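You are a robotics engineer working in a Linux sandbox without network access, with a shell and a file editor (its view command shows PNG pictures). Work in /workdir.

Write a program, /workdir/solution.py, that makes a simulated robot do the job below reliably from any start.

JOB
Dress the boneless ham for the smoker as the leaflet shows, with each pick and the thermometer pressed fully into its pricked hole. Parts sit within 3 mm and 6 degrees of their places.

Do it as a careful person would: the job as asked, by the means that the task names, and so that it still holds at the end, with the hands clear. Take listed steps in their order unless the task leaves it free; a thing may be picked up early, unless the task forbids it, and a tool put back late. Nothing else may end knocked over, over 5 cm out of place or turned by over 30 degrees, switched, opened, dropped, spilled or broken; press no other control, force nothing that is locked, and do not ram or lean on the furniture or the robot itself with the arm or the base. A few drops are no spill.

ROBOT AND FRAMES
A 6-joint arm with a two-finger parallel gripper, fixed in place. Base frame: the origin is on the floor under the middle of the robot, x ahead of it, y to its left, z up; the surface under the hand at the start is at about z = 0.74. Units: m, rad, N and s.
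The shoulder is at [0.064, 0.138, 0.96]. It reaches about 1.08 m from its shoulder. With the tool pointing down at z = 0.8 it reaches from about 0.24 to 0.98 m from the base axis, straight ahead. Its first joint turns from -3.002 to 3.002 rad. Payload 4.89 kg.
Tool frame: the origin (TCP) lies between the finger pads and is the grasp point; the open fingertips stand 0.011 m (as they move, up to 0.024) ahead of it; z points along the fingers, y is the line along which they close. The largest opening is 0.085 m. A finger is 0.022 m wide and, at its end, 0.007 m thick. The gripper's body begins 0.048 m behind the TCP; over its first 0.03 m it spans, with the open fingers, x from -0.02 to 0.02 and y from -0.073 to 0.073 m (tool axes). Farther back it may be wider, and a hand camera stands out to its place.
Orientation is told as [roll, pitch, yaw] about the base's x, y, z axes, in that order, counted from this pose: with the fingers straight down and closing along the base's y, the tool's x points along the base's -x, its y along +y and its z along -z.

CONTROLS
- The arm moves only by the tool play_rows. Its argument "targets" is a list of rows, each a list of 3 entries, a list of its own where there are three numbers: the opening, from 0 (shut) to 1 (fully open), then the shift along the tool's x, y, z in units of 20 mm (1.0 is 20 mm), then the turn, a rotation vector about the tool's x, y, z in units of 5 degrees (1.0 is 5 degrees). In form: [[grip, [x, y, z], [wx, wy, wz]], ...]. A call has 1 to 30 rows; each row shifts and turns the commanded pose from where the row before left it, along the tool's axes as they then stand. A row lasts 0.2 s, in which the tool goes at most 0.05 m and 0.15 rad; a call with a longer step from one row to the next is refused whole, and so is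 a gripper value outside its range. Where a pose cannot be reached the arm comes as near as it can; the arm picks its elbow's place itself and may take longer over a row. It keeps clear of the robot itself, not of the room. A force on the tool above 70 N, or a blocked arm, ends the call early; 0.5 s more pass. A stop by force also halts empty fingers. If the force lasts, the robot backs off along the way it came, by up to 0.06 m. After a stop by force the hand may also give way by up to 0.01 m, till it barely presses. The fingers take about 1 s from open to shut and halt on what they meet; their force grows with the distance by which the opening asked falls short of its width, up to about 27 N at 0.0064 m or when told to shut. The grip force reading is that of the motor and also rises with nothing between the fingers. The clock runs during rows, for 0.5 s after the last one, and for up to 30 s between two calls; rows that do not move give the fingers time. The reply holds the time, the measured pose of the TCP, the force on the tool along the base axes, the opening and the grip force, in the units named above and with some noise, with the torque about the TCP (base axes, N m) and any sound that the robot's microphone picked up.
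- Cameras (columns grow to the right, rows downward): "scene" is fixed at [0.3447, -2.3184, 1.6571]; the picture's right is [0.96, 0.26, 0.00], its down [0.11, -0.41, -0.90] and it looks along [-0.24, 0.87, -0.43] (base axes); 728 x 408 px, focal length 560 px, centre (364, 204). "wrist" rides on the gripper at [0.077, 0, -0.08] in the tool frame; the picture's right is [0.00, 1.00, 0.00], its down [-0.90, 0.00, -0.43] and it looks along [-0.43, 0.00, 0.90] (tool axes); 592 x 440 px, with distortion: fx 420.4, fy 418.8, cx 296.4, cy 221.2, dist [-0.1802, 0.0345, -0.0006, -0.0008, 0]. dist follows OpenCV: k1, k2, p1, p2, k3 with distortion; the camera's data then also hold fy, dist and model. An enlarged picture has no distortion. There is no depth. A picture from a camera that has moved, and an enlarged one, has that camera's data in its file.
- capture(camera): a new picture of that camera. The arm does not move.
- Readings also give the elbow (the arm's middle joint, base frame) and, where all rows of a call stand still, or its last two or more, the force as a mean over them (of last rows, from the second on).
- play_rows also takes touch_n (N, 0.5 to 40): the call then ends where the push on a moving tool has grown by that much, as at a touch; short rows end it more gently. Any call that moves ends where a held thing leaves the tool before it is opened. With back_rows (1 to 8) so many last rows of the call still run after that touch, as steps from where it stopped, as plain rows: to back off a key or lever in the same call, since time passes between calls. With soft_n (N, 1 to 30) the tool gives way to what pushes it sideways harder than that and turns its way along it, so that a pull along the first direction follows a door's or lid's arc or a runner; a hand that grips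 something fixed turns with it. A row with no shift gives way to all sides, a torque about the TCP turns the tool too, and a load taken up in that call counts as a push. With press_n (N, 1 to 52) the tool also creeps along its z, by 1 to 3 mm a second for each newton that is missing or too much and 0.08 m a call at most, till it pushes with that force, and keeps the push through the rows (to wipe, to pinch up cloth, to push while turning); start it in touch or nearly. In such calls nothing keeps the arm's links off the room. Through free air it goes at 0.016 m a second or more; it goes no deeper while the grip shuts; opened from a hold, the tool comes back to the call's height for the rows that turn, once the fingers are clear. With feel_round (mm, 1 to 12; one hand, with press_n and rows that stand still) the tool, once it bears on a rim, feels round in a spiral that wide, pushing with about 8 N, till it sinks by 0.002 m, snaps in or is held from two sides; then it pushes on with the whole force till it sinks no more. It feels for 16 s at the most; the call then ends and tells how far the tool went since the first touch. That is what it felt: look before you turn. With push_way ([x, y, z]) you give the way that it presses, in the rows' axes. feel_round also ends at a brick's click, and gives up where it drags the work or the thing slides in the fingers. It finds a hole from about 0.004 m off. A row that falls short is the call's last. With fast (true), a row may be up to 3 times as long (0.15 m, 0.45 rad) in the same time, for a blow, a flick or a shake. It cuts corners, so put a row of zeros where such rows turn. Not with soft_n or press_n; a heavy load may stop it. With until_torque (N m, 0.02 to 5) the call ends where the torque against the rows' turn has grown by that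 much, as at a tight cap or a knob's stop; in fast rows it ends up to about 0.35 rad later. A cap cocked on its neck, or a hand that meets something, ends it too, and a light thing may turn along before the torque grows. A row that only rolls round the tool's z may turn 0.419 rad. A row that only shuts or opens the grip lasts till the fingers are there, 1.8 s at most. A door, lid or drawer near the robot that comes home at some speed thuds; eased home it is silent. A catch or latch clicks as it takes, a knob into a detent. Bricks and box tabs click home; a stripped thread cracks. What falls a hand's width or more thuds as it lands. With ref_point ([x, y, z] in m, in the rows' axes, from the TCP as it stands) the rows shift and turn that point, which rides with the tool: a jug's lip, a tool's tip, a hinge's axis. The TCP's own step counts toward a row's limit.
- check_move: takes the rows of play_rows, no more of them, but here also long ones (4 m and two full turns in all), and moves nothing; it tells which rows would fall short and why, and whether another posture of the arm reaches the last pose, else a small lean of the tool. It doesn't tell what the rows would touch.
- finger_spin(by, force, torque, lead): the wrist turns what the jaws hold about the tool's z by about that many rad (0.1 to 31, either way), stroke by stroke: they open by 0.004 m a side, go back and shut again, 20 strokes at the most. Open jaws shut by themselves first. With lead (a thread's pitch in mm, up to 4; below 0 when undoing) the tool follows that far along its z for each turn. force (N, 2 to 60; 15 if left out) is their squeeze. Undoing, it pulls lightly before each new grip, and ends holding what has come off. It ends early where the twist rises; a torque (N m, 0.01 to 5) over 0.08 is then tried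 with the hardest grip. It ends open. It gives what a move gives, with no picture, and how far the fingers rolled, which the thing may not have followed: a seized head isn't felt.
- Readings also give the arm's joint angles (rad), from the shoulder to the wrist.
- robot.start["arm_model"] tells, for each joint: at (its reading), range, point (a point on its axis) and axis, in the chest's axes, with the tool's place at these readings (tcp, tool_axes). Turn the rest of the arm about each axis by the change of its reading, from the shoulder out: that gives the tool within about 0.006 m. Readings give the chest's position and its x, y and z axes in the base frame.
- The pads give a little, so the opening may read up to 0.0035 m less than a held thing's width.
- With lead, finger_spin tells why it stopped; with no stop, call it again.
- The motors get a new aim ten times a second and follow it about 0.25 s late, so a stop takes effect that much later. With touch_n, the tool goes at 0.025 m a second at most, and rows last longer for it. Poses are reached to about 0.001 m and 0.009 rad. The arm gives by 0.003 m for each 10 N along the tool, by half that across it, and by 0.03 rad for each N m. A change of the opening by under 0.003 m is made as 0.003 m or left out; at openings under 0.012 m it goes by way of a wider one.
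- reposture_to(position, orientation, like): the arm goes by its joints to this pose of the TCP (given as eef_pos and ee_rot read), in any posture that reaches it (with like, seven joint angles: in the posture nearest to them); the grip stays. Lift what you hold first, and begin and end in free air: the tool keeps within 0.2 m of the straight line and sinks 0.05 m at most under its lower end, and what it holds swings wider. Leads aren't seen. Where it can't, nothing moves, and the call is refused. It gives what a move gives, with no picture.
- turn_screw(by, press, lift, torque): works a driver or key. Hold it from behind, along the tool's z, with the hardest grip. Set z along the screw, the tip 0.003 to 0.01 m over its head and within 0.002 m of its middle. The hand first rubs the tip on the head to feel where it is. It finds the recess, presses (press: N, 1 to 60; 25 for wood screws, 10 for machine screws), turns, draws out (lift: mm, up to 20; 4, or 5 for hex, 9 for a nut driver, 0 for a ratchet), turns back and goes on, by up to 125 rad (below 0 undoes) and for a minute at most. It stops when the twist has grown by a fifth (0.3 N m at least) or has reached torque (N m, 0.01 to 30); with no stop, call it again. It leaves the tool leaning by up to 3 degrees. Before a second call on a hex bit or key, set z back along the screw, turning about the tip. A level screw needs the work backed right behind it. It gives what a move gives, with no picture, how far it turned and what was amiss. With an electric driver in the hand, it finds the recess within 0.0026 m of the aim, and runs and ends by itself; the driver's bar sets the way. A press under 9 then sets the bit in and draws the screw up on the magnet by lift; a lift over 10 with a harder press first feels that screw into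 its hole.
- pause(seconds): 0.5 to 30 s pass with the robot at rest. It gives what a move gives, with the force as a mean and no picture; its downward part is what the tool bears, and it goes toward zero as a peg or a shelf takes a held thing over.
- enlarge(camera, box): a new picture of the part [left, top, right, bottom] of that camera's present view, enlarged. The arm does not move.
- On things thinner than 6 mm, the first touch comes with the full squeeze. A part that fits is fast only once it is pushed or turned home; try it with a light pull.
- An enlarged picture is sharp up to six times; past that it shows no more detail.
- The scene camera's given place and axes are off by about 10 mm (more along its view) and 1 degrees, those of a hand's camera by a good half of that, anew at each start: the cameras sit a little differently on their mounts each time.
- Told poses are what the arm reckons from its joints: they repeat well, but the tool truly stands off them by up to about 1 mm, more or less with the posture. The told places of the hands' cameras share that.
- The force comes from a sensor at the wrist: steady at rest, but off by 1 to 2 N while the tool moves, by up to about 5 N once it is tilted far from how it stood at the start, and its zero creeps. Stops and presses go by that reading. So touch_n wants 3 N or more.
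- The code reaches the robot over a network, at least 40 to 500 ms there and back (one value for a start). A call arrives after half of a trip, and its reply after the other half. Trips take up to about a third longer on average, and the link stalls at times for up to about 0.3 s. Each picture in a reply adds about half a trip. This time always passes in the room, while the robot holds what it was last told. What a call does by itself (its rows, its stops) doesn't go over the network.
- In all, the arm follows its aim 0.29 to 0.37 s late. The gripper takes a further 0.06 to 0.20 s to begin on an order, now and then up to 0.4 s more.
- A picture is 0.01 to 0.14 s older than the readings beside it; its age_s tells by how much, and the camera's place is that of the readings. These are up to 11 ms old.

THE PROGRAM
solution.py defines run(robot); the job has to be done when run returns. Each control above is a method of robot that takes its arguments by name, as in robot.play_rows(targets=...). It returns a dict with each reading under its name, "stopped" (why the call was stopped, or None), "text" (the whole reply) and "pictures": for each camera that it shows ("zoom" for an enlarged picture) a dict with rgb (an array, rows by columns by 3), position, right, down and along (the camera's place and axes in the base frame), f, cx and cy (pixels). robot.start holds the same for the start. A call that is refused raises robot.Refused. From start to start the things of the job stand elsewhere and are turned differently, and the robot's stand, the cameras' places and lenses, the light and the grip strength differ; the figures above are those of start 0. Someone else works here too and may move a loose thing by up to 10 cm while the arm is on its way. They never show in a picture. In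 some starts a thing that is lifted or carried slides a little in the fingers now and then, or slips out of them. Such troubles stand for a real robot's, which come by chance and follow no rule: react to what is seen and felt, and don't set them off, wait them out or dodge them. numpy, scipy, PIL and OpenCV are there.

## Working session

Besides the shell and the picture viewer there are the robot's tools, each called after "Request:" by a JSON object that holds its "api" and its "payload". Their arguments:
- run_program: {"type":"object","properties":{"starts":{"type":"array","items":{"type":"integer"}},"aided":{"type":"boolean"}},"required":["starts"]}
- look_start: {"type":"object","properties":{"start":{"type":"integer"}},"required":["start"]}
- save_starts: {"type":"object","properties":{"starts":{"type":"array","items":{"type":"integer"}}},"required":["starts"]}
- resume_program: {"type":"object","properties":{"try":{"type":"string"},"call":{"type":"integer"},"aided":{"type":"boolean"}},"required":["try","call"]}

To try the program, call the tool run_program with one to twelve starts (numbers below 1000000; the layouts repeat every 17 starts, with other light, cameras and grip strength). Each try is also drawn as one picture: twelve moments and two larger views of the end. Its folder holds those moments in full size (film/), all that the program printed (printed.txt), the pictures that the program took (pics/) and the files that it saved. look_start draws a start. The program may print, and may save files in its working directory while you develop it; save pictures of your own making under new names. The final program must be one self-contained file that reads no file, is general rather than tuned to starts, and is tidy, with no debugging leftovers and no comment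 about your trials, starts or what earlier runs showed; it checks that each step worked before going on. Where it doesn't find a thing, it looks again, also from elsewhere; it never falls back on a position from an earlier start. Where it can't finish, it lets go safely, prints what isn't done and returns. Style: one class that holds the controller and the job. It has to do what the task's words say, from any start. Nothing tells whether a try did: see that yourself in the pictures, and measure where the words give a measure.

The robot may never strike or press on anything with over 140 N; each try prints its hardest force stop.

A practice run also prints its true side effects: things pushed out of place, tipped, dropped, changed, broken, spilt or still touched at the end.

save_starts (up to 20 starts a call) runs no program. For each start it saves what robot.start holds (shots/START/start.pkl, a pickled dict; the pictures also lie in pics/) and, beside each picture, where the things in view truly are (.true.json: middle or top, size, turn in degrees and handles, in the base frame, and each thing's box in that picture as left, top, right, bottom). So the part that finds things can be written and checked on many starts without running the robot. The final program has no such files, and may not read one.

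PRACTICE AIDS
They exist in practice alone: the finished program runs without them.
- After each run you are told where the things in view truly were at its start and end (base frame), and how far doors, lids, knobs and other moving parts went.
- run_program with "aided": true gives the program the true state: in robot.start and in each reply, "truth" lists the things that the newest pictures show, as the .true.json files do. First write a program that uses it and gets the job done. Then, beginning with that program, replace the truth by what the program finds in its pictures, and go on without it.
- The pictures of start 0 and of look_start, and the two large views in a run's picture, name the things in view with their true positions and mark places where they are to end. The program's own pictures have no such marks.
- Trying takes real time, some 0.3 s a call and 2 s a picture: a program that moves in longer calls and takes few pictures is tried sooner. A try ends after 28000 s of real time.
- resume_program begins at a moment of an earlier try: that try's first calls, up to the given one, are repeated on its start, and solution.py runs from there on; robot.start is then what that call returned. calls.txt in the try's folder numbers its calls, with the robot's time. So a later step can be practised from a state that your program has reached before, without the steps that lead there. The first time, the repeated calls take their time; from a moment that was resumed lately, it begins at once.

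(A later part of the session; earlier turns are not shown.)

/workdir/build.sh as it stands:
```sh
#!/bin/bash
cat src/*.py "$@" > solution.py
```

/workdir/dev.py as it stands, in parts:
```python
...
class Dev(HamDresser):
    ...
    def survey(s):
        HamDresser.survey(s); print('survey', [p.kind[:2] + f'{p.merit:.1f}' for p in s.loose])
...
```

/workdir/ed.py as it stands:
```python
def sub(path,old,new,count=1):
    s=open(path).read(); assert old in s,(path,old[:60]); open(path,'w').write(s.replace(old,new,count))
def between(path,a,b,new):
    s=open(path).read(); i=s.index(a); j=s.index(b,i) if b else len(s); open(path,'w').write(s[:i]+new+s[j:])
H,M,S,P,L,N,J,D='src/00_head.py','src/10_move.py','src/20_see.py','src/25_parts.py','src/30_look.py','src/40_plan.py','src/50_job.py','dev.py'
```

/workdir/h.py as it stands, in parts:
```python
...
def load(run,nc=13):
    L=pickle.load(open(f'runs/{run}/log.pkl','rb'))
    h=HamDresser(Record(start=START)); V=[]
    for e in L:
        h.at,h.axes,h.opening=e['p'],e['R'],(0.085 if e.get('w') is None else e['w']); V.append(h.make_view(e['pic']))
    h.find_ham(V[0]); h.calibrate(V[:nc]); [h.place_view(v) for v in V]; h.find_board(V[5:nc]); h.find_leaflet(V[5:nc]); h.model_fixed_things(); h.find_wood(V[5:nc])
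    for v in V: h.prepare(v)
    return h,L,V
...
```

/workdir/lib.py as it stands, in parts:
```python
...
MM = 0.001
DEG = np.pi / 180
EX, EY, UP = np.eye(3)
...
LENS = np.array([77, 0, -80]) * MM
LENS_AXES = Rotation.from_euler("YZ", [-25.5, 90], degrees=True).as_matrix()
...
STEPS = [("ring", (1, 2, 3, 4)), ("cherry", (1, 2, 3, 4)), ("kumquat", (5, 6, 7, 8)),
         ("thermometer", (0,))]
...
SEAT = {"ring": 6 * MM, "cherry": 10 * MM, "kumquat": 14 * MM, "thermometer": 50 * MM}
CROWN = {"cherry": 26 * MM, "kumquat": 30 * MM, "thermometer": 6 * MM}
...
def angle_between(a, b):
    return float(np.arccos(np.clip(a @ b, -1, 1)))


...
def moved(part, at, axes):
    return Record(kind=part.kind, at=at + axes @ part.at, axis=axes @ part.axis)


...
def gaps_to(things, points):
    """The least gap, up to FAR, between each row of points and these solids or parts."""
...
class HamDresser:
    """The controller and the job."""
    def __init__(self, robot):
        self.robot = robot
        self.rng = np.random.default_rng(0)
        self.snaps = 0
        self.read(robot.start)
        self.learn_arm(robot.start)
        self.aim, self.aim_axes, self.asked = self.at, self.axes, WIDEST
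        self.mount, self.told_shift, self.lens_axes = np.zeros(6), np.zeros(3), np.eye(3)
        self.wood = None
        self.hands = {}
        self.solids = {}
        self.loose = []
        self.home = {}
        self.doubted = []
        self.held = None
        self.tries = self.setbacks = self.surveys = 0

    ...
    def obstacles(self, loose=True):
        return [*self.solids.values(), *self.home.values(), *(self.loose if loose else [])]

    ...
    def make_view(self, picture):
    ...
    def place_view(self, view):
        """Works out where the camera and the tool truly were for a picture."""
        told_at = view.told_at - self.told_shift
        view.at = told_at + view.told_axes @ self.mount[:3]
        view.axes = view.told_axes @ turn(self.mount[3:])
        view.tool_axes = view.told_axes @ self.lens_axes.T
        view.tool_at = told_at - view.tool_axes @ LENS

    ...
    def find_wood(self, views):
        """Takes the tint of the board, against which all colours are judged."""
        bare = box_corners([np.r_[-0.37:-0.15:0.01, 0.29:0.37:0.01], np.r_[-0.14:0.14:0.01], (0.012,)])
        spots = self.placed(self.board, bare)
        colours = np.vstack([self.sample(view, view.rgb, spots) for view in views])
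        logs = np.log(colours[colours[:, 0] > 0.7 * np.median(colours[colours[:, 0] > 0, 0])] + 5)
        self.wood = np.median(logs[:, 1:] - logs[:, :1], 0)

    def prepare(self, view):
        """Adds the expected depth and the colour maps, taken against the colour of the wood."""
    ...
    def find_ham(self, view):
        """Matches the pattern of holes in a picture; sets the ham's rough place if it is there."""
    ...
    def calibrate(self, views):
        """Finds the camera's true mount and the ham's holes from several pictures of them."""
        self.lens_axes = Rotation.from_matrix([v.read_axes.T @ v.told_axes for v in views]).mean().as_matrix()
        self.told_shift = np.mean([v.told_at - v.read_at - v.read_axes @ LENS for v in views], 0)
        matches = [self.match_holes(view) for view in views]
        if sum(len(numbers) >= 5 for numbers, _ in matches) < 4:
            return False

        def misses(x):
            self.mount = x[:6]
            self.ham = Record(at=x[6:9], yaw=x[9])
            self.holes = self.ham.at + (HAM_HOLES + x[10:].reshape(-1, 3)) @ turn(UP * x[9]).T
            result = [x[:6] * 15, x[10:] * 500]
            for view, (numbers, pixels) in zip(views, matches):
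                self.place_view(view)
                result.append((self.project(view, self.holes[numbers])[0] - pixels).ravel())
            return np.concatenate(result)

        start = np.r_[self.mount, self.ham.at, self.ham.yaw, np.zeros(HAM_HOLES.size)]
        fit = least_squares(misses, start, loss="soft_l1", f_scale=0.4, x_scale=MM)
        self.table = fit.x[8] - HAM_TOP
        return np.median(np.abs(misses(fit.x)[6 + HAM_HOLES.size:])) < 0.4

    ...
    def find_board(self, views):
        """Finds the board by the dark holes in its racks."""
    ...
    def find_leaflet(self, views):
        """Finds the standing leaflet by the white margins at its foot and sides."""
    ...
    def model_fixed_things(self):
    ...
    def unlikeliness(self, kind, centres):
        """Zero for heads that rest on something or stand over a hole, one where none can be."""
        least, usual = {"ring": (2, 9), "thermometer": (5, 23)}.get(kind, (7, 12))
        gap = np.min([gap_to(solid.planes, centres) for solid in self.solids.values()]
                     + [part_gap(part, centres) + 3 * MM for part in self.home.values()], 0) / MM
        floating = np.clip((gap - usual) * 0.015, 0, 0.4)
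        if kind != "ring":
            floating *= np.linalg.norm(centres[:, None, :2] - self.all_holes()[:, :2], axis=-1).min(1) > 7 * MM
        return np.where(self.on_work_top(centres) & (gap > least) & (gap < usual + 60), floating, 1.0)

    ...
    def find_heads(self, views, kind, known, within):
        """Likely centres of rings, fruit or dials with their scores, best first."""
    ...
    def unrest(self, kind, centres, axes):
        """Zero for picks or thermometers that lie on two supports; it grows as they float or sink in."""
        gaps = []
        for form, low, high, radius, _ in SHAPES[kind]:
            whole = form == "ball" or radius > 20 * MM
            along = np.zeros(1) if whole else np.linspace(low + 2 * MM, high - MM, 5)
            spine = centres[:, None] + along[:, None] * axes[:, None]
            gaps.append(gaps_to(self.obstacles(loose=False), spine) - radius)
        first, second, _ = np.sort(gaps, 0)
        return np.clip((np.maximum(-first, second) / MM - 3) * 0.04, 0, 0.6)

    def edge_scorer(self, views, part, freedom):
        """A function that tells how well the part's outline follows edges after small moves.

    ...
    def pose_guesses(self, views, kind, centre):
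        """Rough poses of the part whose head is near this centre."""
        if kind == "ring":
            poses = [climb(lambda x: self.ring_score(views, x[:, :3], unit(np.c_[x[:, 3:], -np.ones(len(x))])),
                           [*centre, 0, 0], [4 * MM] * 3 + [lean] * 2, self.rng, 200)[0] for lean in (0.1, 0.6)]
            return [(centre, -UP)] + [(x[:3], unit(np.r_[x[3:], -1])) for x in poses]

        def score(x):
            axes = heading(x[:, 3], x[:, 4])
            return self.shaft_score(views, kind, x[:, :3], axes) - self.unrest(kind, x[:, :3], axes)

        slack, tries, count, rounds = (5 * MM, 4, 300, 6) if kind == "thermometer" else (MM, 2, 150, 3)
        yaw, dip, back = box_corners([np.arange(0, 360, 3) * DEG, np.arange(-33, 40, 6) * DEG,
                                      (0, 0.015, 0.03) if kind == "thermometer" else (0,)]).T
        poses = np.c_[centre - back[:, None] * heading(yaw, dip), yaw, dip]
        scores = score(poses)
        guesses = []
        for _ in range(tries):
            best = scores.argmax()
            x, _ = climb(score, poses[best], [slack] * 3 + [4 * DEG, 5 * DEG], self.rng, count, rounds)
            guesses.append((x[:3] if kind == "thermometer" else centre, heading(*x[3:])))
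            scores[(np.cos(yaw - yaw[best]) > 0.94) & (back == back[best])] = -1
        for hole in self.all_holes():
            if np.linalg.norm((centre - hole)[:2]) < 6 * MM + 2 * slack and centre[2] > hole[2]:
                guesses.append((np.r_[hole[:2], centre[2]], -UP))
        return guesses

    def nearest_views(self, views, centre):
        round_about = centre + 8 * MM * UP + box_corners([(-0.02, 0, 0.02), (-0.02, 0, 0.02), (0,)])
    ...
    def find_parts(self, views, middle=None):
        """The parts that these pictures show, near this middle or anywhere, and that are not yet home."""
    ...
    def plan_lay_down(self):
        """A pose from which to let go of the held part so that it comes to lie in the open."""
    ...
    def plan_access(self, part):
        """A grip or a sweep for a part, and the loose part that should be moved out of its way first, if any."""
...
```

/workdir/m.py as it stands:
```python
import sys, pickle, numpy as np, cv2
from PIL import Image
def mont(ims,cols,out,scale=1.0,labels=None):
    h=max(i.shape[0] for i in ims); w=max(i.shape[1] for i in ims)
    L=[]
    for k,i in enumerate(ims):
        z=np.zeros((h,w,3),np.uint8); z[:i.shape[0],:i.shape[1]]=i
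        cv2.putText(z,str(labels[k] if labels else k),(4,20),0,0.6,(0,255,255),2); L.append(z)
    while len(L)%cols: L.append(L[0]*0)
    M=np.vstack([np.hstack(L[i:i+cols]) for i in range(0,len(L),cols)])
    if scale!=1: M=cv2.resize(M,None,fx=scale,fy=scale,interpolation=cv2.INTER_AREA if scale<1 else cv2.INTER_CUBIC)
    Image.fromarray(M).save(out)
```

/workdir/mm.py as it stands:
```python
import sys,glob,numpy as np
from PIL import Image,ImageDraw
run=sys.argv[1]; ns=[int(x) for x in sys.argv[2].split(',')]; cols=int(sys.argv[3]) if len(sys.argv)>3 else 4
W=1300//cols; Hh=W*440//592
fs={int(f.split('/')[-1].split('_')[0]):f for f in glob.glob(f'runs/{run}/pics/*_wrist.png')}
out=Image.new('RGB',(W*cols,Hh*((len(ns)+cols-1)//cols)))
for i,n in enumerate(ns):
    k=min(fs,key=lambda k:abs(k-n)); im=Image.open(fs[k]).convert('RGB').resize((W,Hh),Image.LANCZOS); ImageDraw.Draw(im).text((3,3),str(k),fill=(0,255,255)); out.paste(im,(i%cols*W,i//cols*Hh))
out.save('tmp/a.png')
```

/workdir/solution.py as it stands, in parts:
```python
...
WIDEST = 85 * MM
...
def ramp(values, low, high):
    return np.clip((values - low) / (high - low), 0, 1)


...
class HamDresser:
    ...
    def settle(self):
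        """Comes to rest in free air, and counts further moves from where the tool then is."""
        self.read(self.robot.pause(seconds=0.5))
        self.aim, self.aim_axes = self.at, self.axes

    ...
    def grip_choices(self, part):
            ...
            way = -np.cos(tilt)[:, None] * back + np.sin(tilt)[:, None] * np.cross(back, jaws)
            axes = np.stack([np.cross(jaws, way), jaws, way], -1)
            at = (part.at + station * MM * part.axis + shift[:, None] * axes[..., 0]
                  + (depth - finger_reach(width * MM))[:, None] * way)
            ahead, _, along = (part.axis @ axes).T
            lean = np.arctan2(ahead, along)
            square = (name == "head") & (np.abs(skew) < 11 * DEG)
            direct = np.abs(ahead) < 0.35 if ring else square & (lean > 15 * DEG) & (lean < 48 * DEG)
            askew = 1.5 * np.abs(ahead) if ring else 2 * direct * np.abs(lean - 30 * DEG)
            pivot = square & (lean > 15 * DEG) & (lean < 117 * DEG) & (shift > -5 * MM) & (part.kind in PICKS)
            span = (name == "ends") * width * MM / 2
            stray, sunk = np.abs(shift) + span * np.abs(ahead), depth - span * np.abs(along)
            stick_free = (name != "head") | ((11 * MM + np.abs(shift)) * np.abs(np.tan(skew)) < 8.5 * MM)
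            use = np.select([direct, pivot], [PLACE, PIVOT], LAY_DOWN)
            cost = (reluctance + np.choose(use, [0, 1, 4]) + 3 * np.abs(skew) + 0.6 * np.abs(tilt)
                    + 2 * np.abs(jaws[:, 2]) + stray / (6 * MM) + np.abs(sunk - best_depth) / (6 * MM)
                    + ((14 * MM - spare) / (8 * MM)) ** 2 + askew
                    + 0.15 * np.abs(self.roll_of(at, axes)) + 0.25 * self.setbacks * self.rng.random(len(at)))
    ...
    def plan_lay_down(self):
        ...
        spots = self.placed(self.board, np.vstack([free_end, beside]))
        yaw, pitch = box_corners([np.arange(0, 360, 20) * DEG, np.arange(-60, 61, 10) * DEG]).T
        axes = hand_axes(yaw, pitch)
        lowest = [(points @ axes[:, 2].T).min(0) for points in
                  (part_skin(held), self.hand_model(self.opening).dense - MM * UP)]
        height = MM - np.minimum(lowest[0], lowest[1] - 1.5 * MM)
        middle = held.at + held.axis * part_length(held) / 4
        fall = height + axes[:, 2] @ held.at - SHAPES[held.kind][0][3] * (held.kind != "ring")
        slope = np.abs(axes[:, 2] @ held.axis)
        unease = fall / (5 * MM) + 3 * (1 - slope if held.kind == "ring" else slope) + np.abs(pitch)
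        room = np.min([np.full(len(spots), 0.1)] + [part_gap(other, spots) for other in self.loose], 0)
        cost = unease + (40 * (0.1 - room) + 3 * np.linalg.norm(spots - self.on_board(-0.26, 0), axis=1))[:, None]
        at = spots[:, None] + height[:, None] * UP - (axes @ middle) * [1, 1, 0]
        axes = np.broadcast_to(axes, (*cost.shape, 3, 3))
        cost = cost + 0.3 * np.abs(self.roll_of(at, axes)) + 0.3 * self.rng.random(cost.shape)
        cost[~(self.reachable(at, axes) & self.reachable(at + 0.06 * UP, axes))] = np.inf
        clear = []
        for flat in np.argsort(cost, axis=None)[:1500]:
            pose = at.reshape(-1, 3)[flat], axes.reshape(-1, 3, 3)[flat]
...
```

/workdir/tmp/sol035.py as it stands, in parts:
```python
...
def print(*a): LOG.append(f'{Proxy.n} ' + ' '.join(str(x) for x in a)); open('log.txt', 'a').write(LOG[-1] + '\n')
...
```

```bash
cd /workdir; export OMP_NUM_THREADS=1; cat > e1.py <<'E'
from ed import *
sub(S,'''        self.told_shift = np.mean([v.told_at - v.read_at - v.read_axes @ LENS for v in views], 0)
''','''        offsets = np.linalg.lstsq(np.vstack([np.c_[EX, EY, v.read_axes] for v in views]),
                                  np.concatenate([v.told_at - v.read_at for v in views]), rcond=None)[0]
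        self.told_shift, self.lens_at = np.r_[offsets[:2], 0], offsets[2:]
''')
sub(S,'told_at - view.tool_axes @ LENS','told_at - view.tool_axes @ self.lens_at')
sub(M,'''        self.mount, self.told_shift, self.lens_axes = np.zeros(6), np.zeros(3), np.eye(3)
''','''        self.mount, self.told_shift, self.lens_at, self.lens_axes = np.zeros(6), np.zeros(3), LENS, LENS_AXES
''')
E
python e1.py
cat >> h.py <<'E'

class URun:
    """an unaided run: state rebuilt from its pictures"""
    def __init__(s,name):
        import glob,json
        s.name=name; s.files={int(f.split('/')[-1].split('_')[0]):f for f in glob.glob(f'runs/{name}/pics/*_wrist.png')}; s.ns=sorted(s.files)[1:]
        st=pickle.load(open(f"shots/{name.split('start')[1]}/start.pkl",'rb')); s.h=h=HamDresser(Record(start=st))
        d=np.array(st['pictures']['wrist']['position'])-h.at-h.axes@LENS; s.shift=d*[1,1,0]
        V=[]
        for n in s.ns:
            V.append(s.raw(n))
            if h.find_ham(V[-1]): break
        k=len(V); V=V[-1:]+[s.raw(n) for n in s.ns[k:k+12]]; h.table=.74; assert h.calibrate(V); [h.place_view(v) for v in V]
        h.find_board(V[5:]); h.find_leaflet(V[5:]); h.model_fixed_things(); h.find_wood(V[5:])
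    def rgb(s,n): return np.array(Image.open(s.files[n]).convert('RGB'))
    def raw(s,n,w=.085):
        import json
        h=s.h; p=json.load(open(s.files[n][:-3]+'json')); h.axes=Rotation.from_matrix(np.array([p[k] for k in ("right","down","along")]).T).as_matrix()@LENS_AXES.T
        h.at=np.array(p['position'])-s.shift-h.axes@LENS; h.opening=w; v=h.make_view(dict(p,rgb=s.rgb(n))); v.keep=s.rgb(n); v.n=n; return v
    def view(s,n,w=.085): return s.h.prepare(s.raw(n,w))
    def between(s,a,b): return [n for n in s.ns if a<n<=b]
    def dressed(s,kinds):
        h=s.h
        for k,hs in STEPS:
            if k in kinds:
                for i in hs: h.home[k,i]=Record(kind=k,at=h.holes[i]+SEAT[k]*UP,axis=-UP)
E
cat > t43.py <<'E'
from h import *
r=URun('038_start35'); h=r.h; r.dressed(('ring','cherry','kumquat')); print(h.table,h.lens_at*1000,h.told_shift*1000)
pickle.dump({k:v for k,v in vars(h).items() if k not in('robot','hands','rng','at','axes','aim','aim_axes','opening')},open('tmp/state35.pkl','wb'))
ns=r.between(430,600)
for i in range(0,32,8):
    V=[r.view(n) for n in ns[i:i+8]]
    print(ns[i],[(a*1000,round(s,2)) for a,s in h.find_heads(V,'thermometer',list(h.home.values()),lambda c:True)])
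    P=h.find_parts(V); print('   ',[(p.at*1000,p.axis*10,round(p.merit,2),round(p.match,2)) for p in P])
E
python t43.py
```

```text
0.7405154929639998 [ 77.   0. -80.] [ 0.6 -0.7  0. ]
432 [(array([235.3, 583.2, 757.5]), 0.88), (array([ 62.3, 404.6, 763.4]), 0.74), (array([256.9, 185. , 761.2]), 0.64), (array([ 43.4, 396.9, 765.5]), 0.62), (array([304.4, 159.1, 763. ]), 0.62), (array([-38.8, 519.3, 745.5]), 0.59), (array([103.7, 368.6, 757.6]), 0.55), (array([289.3, 171.4, 745.9]), 0.53), (array([ 32.2, 709.3, 891.1]), 0.46), (array([-52.4, 536.9, 757.6]), 0.45), (array([385.1,  79.9, 756. ]), 0.44)]
    []
451 [(array([242.6, 582.4, 758.5]), 0.85), (array([ -1.4, 478.5, 746.2]), 0.57), (array([190.5, 285.9, 759.7]), 0.5), (array([173.3, 295.9, 751.5]), 0.5), (array([177.5, 265.6, 763.4]), 0.45), (array([135.3, 330.6, 763.5]), 0.43), (array([143.7, 315.5, 748.4]), 0.4), (array([348.8, 114.6, 746. ]), 0.37)]
    []
470 [(array([238.3, 584.2, 758.5]), 0.85), (array([214.2, 254.1, 746. ]), 0.68), (array([221.4, 245.6, 759.1]), 0.67), (array([242.8, 232.4, 763.6]), 0.66), (array([402.5,  34. , 748.3]), 0.61), (array([401.4,  76.9, 753.8]), 0.6), (array([407.8,  52.6, 745.6]), 0.59), (array([402.4,  63.5, 760.1]), 0.56), (array([499.9, 327. , 904.3]), 0.5), (array([ 90.1, 372.7, 762.6]), 0.5), (array([143.5, 318.7, 760.3]), 0.44)]
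    []
488 [(array([237.3, 585.2, 757.8]), 0.85), (array([ 69.7, 409.1, 746. ]), 0.69), (array([ 56.8, 409.3, 745.7]), 0.61), (array([-56.9, 535.6, 746. ]), 0.58), (array([ 33.8, 408.6, 760.2]), 0.58), (array([ 68.1, 367.8, 763.4]), 0.47), (array([  6.1, 684.2, 914.2]), 0.46), (array([ 95.3, 340.1, 762.9]), 0.35), (array([ 84.7, 351.4, 751.5]), 0.35), (array([359.6, 114. , 750.6]), 0.34), (array([125.4, 336.2, 752.7]), 0.34)]
    []
```

```bash
cd /workdir; export OMP_NUM_THREADS=1; cat > e1.py <<'E'
from ed import *
sub(P,'''"thermometer": (5, 23)}''','''"thermometer": (3, 23)}''')
sub(P,'''        """Zero for picks or thermometers that lie on two supports; it grows as they float or sink in."""''','''        """Zero for picks or thermometers on two supports or on their crowns; it grows as they float or sink in."""''')
sub(P,'''        first, second, _ = np.sort(gaps, 0)
        return np.clip((np.maximum(-first, second) / MM - 3) * 0.04, 0, 0.6)
''','''        first, second, _ = np.sort(gaps, 0)
        crown = gaps_to(self.obstacles(loose=False), (centres - CROWN[kind] * axes)[:, None])
        amiss = np.where(axes[:, 2] > 0.97, np.abs(crown), np.maximum(-first, second))
        return np.clip((amiss / MM - 3) * 0.04, 0, 0.6)
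''')
sub(P,'''                guesses.append((np.r_[hole[:2], centre[2]], -UP))
''','''                guesses.append((np.r_[hole[:2], centre[2]], -UP))
        if self.unrest(kind, centre[None], UP[None])[0] < 0.2:
            guesses.append((centre, UP))
''')
E
python e1.py; sed -i '/find_heads/d' t43.py; cat >> t43.py <<'E'
h.loose=P; p=P[0]; h.held=None
g,b=h.plan_access(p); print(g.cost,g.use,g.width,g.station,'tilt',angle_between(g.axes[:,2],-UP)/DEG, (p.axis@g.axes)*10)
h.held=moved(p,-g.at@g.axes,g.axes.T); h.opening=g.width; h.asked=g.width-.004; h.loose=[]
at,ax=h.plan_lay_down(); l=moved(h.held,at,ax); print('   lay',l.at*1000,l.axis*10)
E
python t43.py
```

```text
0.7405154929639998 [ 77.   0. -80.] [ 0.6 -0.7  0. ]
    [(array([242.5, 586.6, 757.7]), array([-0., -0., 10.]), np.float64(1.27), 0.45)]
    [(array([242.4, 586.5, 758.5]), array([-0.,  0., 10.]), np.float64(1.29), 0.48)]
    [(array([242.5, 586.5, 758.1]), array([-0.,  0., 10.]), np.float64(1.37), 0.51)]
    [(array([242.3, 587. , 758.3]), array([ 0., -0., 10.]), np.float64(1.3), 0.49)]
5.326145509893326 2 0.01 0.024 tilt 15.000122480866807 [ 2.6 -0.  -9.7]
   lay [318.6 494.7 760.8] [-0.7 -0.6 10. ]
```

```bash
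cd /workdir; export OMP_NUM_THREADS=1; cat > e1.py <<'E'
from ed import *
sub(N,'''            askew = 1.5 * np.abs(ahead) if ring else 2 * direct * np.abs(lean - 30 * DEG)
''','''            askew = 1.5 * np.abs(ahead) if ring else 2 * direct * np.abs(lean - 30 * DEG) + 3 * ramp(-along, 0.6, 1)
''')
sub(N,'''        slope = np.abs(axes[:, 2] @ held.axis)
        unease = fall / (5 * MM) + 3 * (1 - slope if held.kind == "ring" else slope) + np.abs(pitch)
''','''        slope = axes[:, 2] @ held.axis
        unsteady = 1 - np.abs(slope) if held.kind == "ring" else np.abs(slope) + 4 * ramp(slope, 0.5, 0.8)
        unease = fall / (5 * MM) + 3 * unsteady + np.abs(pitch)
''')
E
python e1.py; sed -i 's/range(0,32,8)/range(0,8,8)/' t43.py; python t43.py
cat > x35.py <<E
import base64
STATE=pickle.loads(base64.b64decode("$(base64 -w0 tmp/state35.pkl)"))
def fwp(s):
    vars(s).update({k:v for k,v in STATE.items() if k not in ('force','squeeze','stopped','asked')}); s.settle(); s.asked=WIDEST; s.survey()
Dev.find_work_place=fwp
Dev.learn_arm=lambda s,st: None
MAXT=3
E
./build.sh dev.py x35.py; wc -c solution.py
```

```text
0.7405154929639998 [ 77.   0. -80.] [ 0.6 -0.7  0. ]
    [(array([242.5, 586.6, 757.7]), array([-0., -0., 10.]), np.float64(1.27), 0.45)]
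5.9927264364806305 2 0.01 0.024 tilt 50.00003917556548 [ 7.7  0.  -6.4]
   lay [336.  509.4 774.5] [-7.7 -6.4 -0. ]
120246 solution.py
```

Request:
{"api": "resume_program", "payload": {"try": "038_start35", "call": 380, "aided": true}}

```text
start 35: the program ran to its end; ended at 1049 s after 64 calls; force stops 0; side effects: none; picture: runs/041_start35/film.png
truly, at the start (base frame, m): pineapple ring middle [0.414, 0.619, 0.756], turned 66.0 degrees; pineapple ring middle [0.329, 0.531, 0.758], turned 140.0 degrees; pineapple ring middle [0.226, 0.583, 0.758], turned -82.0 degrees; pineapple ring middle [0.184, 0.468, 0.758], turned 103.0 degrees; cherry pick middle [0.5, 0.046, 0.752], turned -144.0 degrees; cherry pick middle [0.506, 0.117, 0.764], turned 35.0 degrees; cherry pick middle [0.652, 0.199, 0.792], turned -45.0 degrees; cherry pick middle [0.733, 0.275, 0.764], turned -120.0 degrees; kumquat pick middle [0.656, 0.058, 0.762], turned 111.0 degrees; kumquat pick middle [0.593, 0.004, 0.762], turned -177.0 degrees; kumquat pick middle [0.714, 0.028, 0.764], turned -179.0 degrees; kumquat pick middle [0.769, 0.122, 0.764], turned -61.0 degrees; meat thermometer middle [0.834, 0.006, 0.751], turned -82.0 degrees; boneless ham middle [0.5, 0.323, 0.797], turned -45.0 degrees; carving board middle [0.493, 0.316, 0.773], turned -45.0 degrees; ham garnish leaflet middle [0.724, 0.52, 0.873], turned -53.0 degrees
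truly, at the end (base frame, m): pineapple ring middle [0.501, 0.264, 0.848], turned 28.0 degrees; pineapple ring middle [0.501, 0.381, 0.848], turned 109.0 degrees; pineapple ring middle [0.559, 0.323, 0.848], turned -119.0 degrees; pineapple ring middle [0.441, 0.324, 0.848], turned 74.0 degrees; cherry pick middle [0.5, 0.264, 0.842], turned -14.0 degrees; cherry pick middle [0.5, 0.382, 0.842], turned 117.0 degrees; cherry pick middle [0.559, 0.323, 0.842], turned -20.0 degrees; cherry pick middle [0.441, 0.323, 0.842], turned 113.0 degrees; kumquat pick middle [0.446, 0.269, 0.846], turned 160.0 degrees; kumquat pick middle [0.554, 0.377, 0.846], turned 180.0 degrees; kumquat pick middle [0.441, 0.382, 0.846], turned -180.0 degrees; kumquat pick middle [0.559, 0.264, 0.846], turned 154.0 degrees; meat thermometer middle [0.5, 0.323, 0.845], turned 131.0 degrees; boneless ham middle [0.5, 0.323, 0.797], turned -45.0 degrees; carving board middle [0.493, 0.316, 0.773], turned -45.0 degrees; ham garnish leaflet middle [0.724, 0.52, 0.873], turned -53.0 degrees
```

```bash
cd /workdir; cut -c1-150 runs/041_start35/log.txt | head -50;  ls runs/038_start39/pics/*wrist.png | sed 's/.*\///; s/_.*//' | sort -n | tail -n 32| tr '\n' ' '
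```

```text
17 survey ['th1.3']
17 == advance thermometer [0] t=916
23 examine thermometer m0.53 M1.40 err [ 0.2  0.7 -0.1] dtilt -0 tilt 180 moved [-0.2  0.  -0.3]
23 take thermometer cost 6.0 L w 10 open 24 lean -130 ay -0.00 tilt 50 
26   feel 6.0 True [0.  0.5 0.3] F [ 1.8 -0.4  0.4]
27   grips  5.3>9.6:25.5
28   last look 0.41 held w 9.6 asked 5.3 f 25.9
28 lay down
30   feel 4.0 True [0.4 1.5 0.6] F [ 1.5 -1.   2.5]
32 == advance thermometer [0] t=976
38 examine thermometer m0.45 M1.72 err [1.  0.4 0.3] dtilt 1 tilt 78 moved [ 7.5  0.7 -3. ]
38 take thermometer cost 1.2 D w 42 open 56 lean 29 ay 0.00 tilt 50 
42   feel 6.0 True [-0.8  0.6  0.5] F [1.1 0.7 1.6]
43   grips  37.3>41.2:20.0
44   last look 0.44 held w 41.2 asked 37.3 f 20.1
46 measure m 0.48 lean 29 dat [ 0.   0.2 -1.2] dtip [-0.2  0.6 -1.1] err [ 0.6 -1.2  0.8] dtilt -1 tilt 1
48   feel 3.5 True [ 0.3 -0.4  0.2] F [ 1.2 -1.1  0.2]
49   feel 5.0 True [ 0.4 -0.6 -0. ] F [ 1.7 -1.2  2. ]
50 measure m 0.48 lean 29 dat [-0.  -0.1 -0.1] dtip [ 0.6  0.3 -0.4] err [ 1.4 -0.9  0.4] dtilt -0 tilt 1
53 released m0.49 off [-0.5  0.5 22.3] letgo [ 0.4 -0.6 25. ] err [ 0.1  0.4 -2.2] dtilt -0 tilt 1
53 press proud 22.3
57   !! heard: snap
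57   feel 17.0 False [-0.4  0.7 13.2] F [0.8 0.2 2.5]
62 inspect 13 -> 13 r0.53[ 0.1 -0.  -0.6] r0.55[ 0.7 -0.2 -0.5] r0.61[ 0.5 -0.2 -0.6] r0.61[-0.2  0.2 -0.9] c0.56[ 0.6  0.6 -1.4] c0.57[ 0.4  0.6 -1.4
62 The ham is dressed.
64 end t=1049 real 278 cpu 38 mem 307
376 378 380 390 392 394 396 405 409 412 419 421 423 425 427 431 436 438 440 442 450 452 455 457 462 464 469 474 478 481 489 491 
```

```bash
cd /workdir; python mm.py 038_start39 425,427,431,436,438,440,442,450,455,462,464,469 4
```

```text
(no output)
```

View /workdir/tmp/a.png

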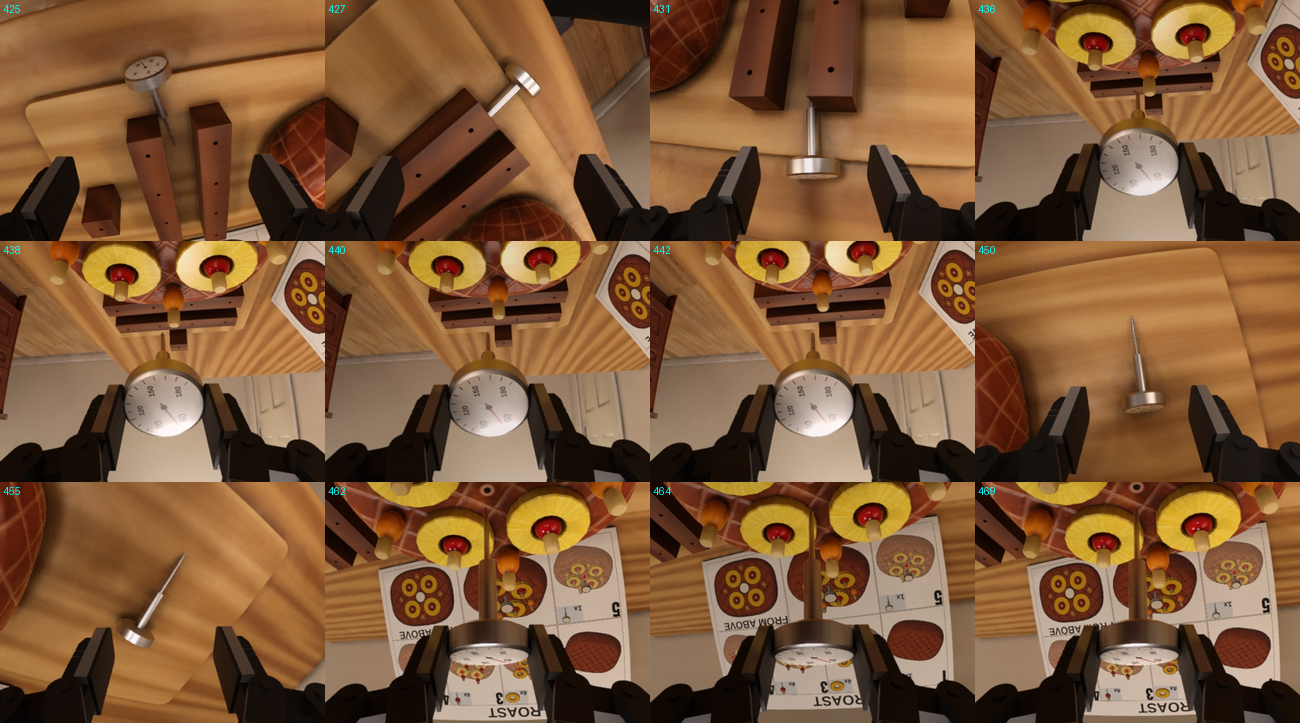

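```bash
cd /workdir; ./build.sh; awk 'length>120' solution.py; python -c "import solution"; cp solution.py tmp/final042.py; rm -rf tmp/src042; cp -r src tmp/src042
```

```text
(no output)
```

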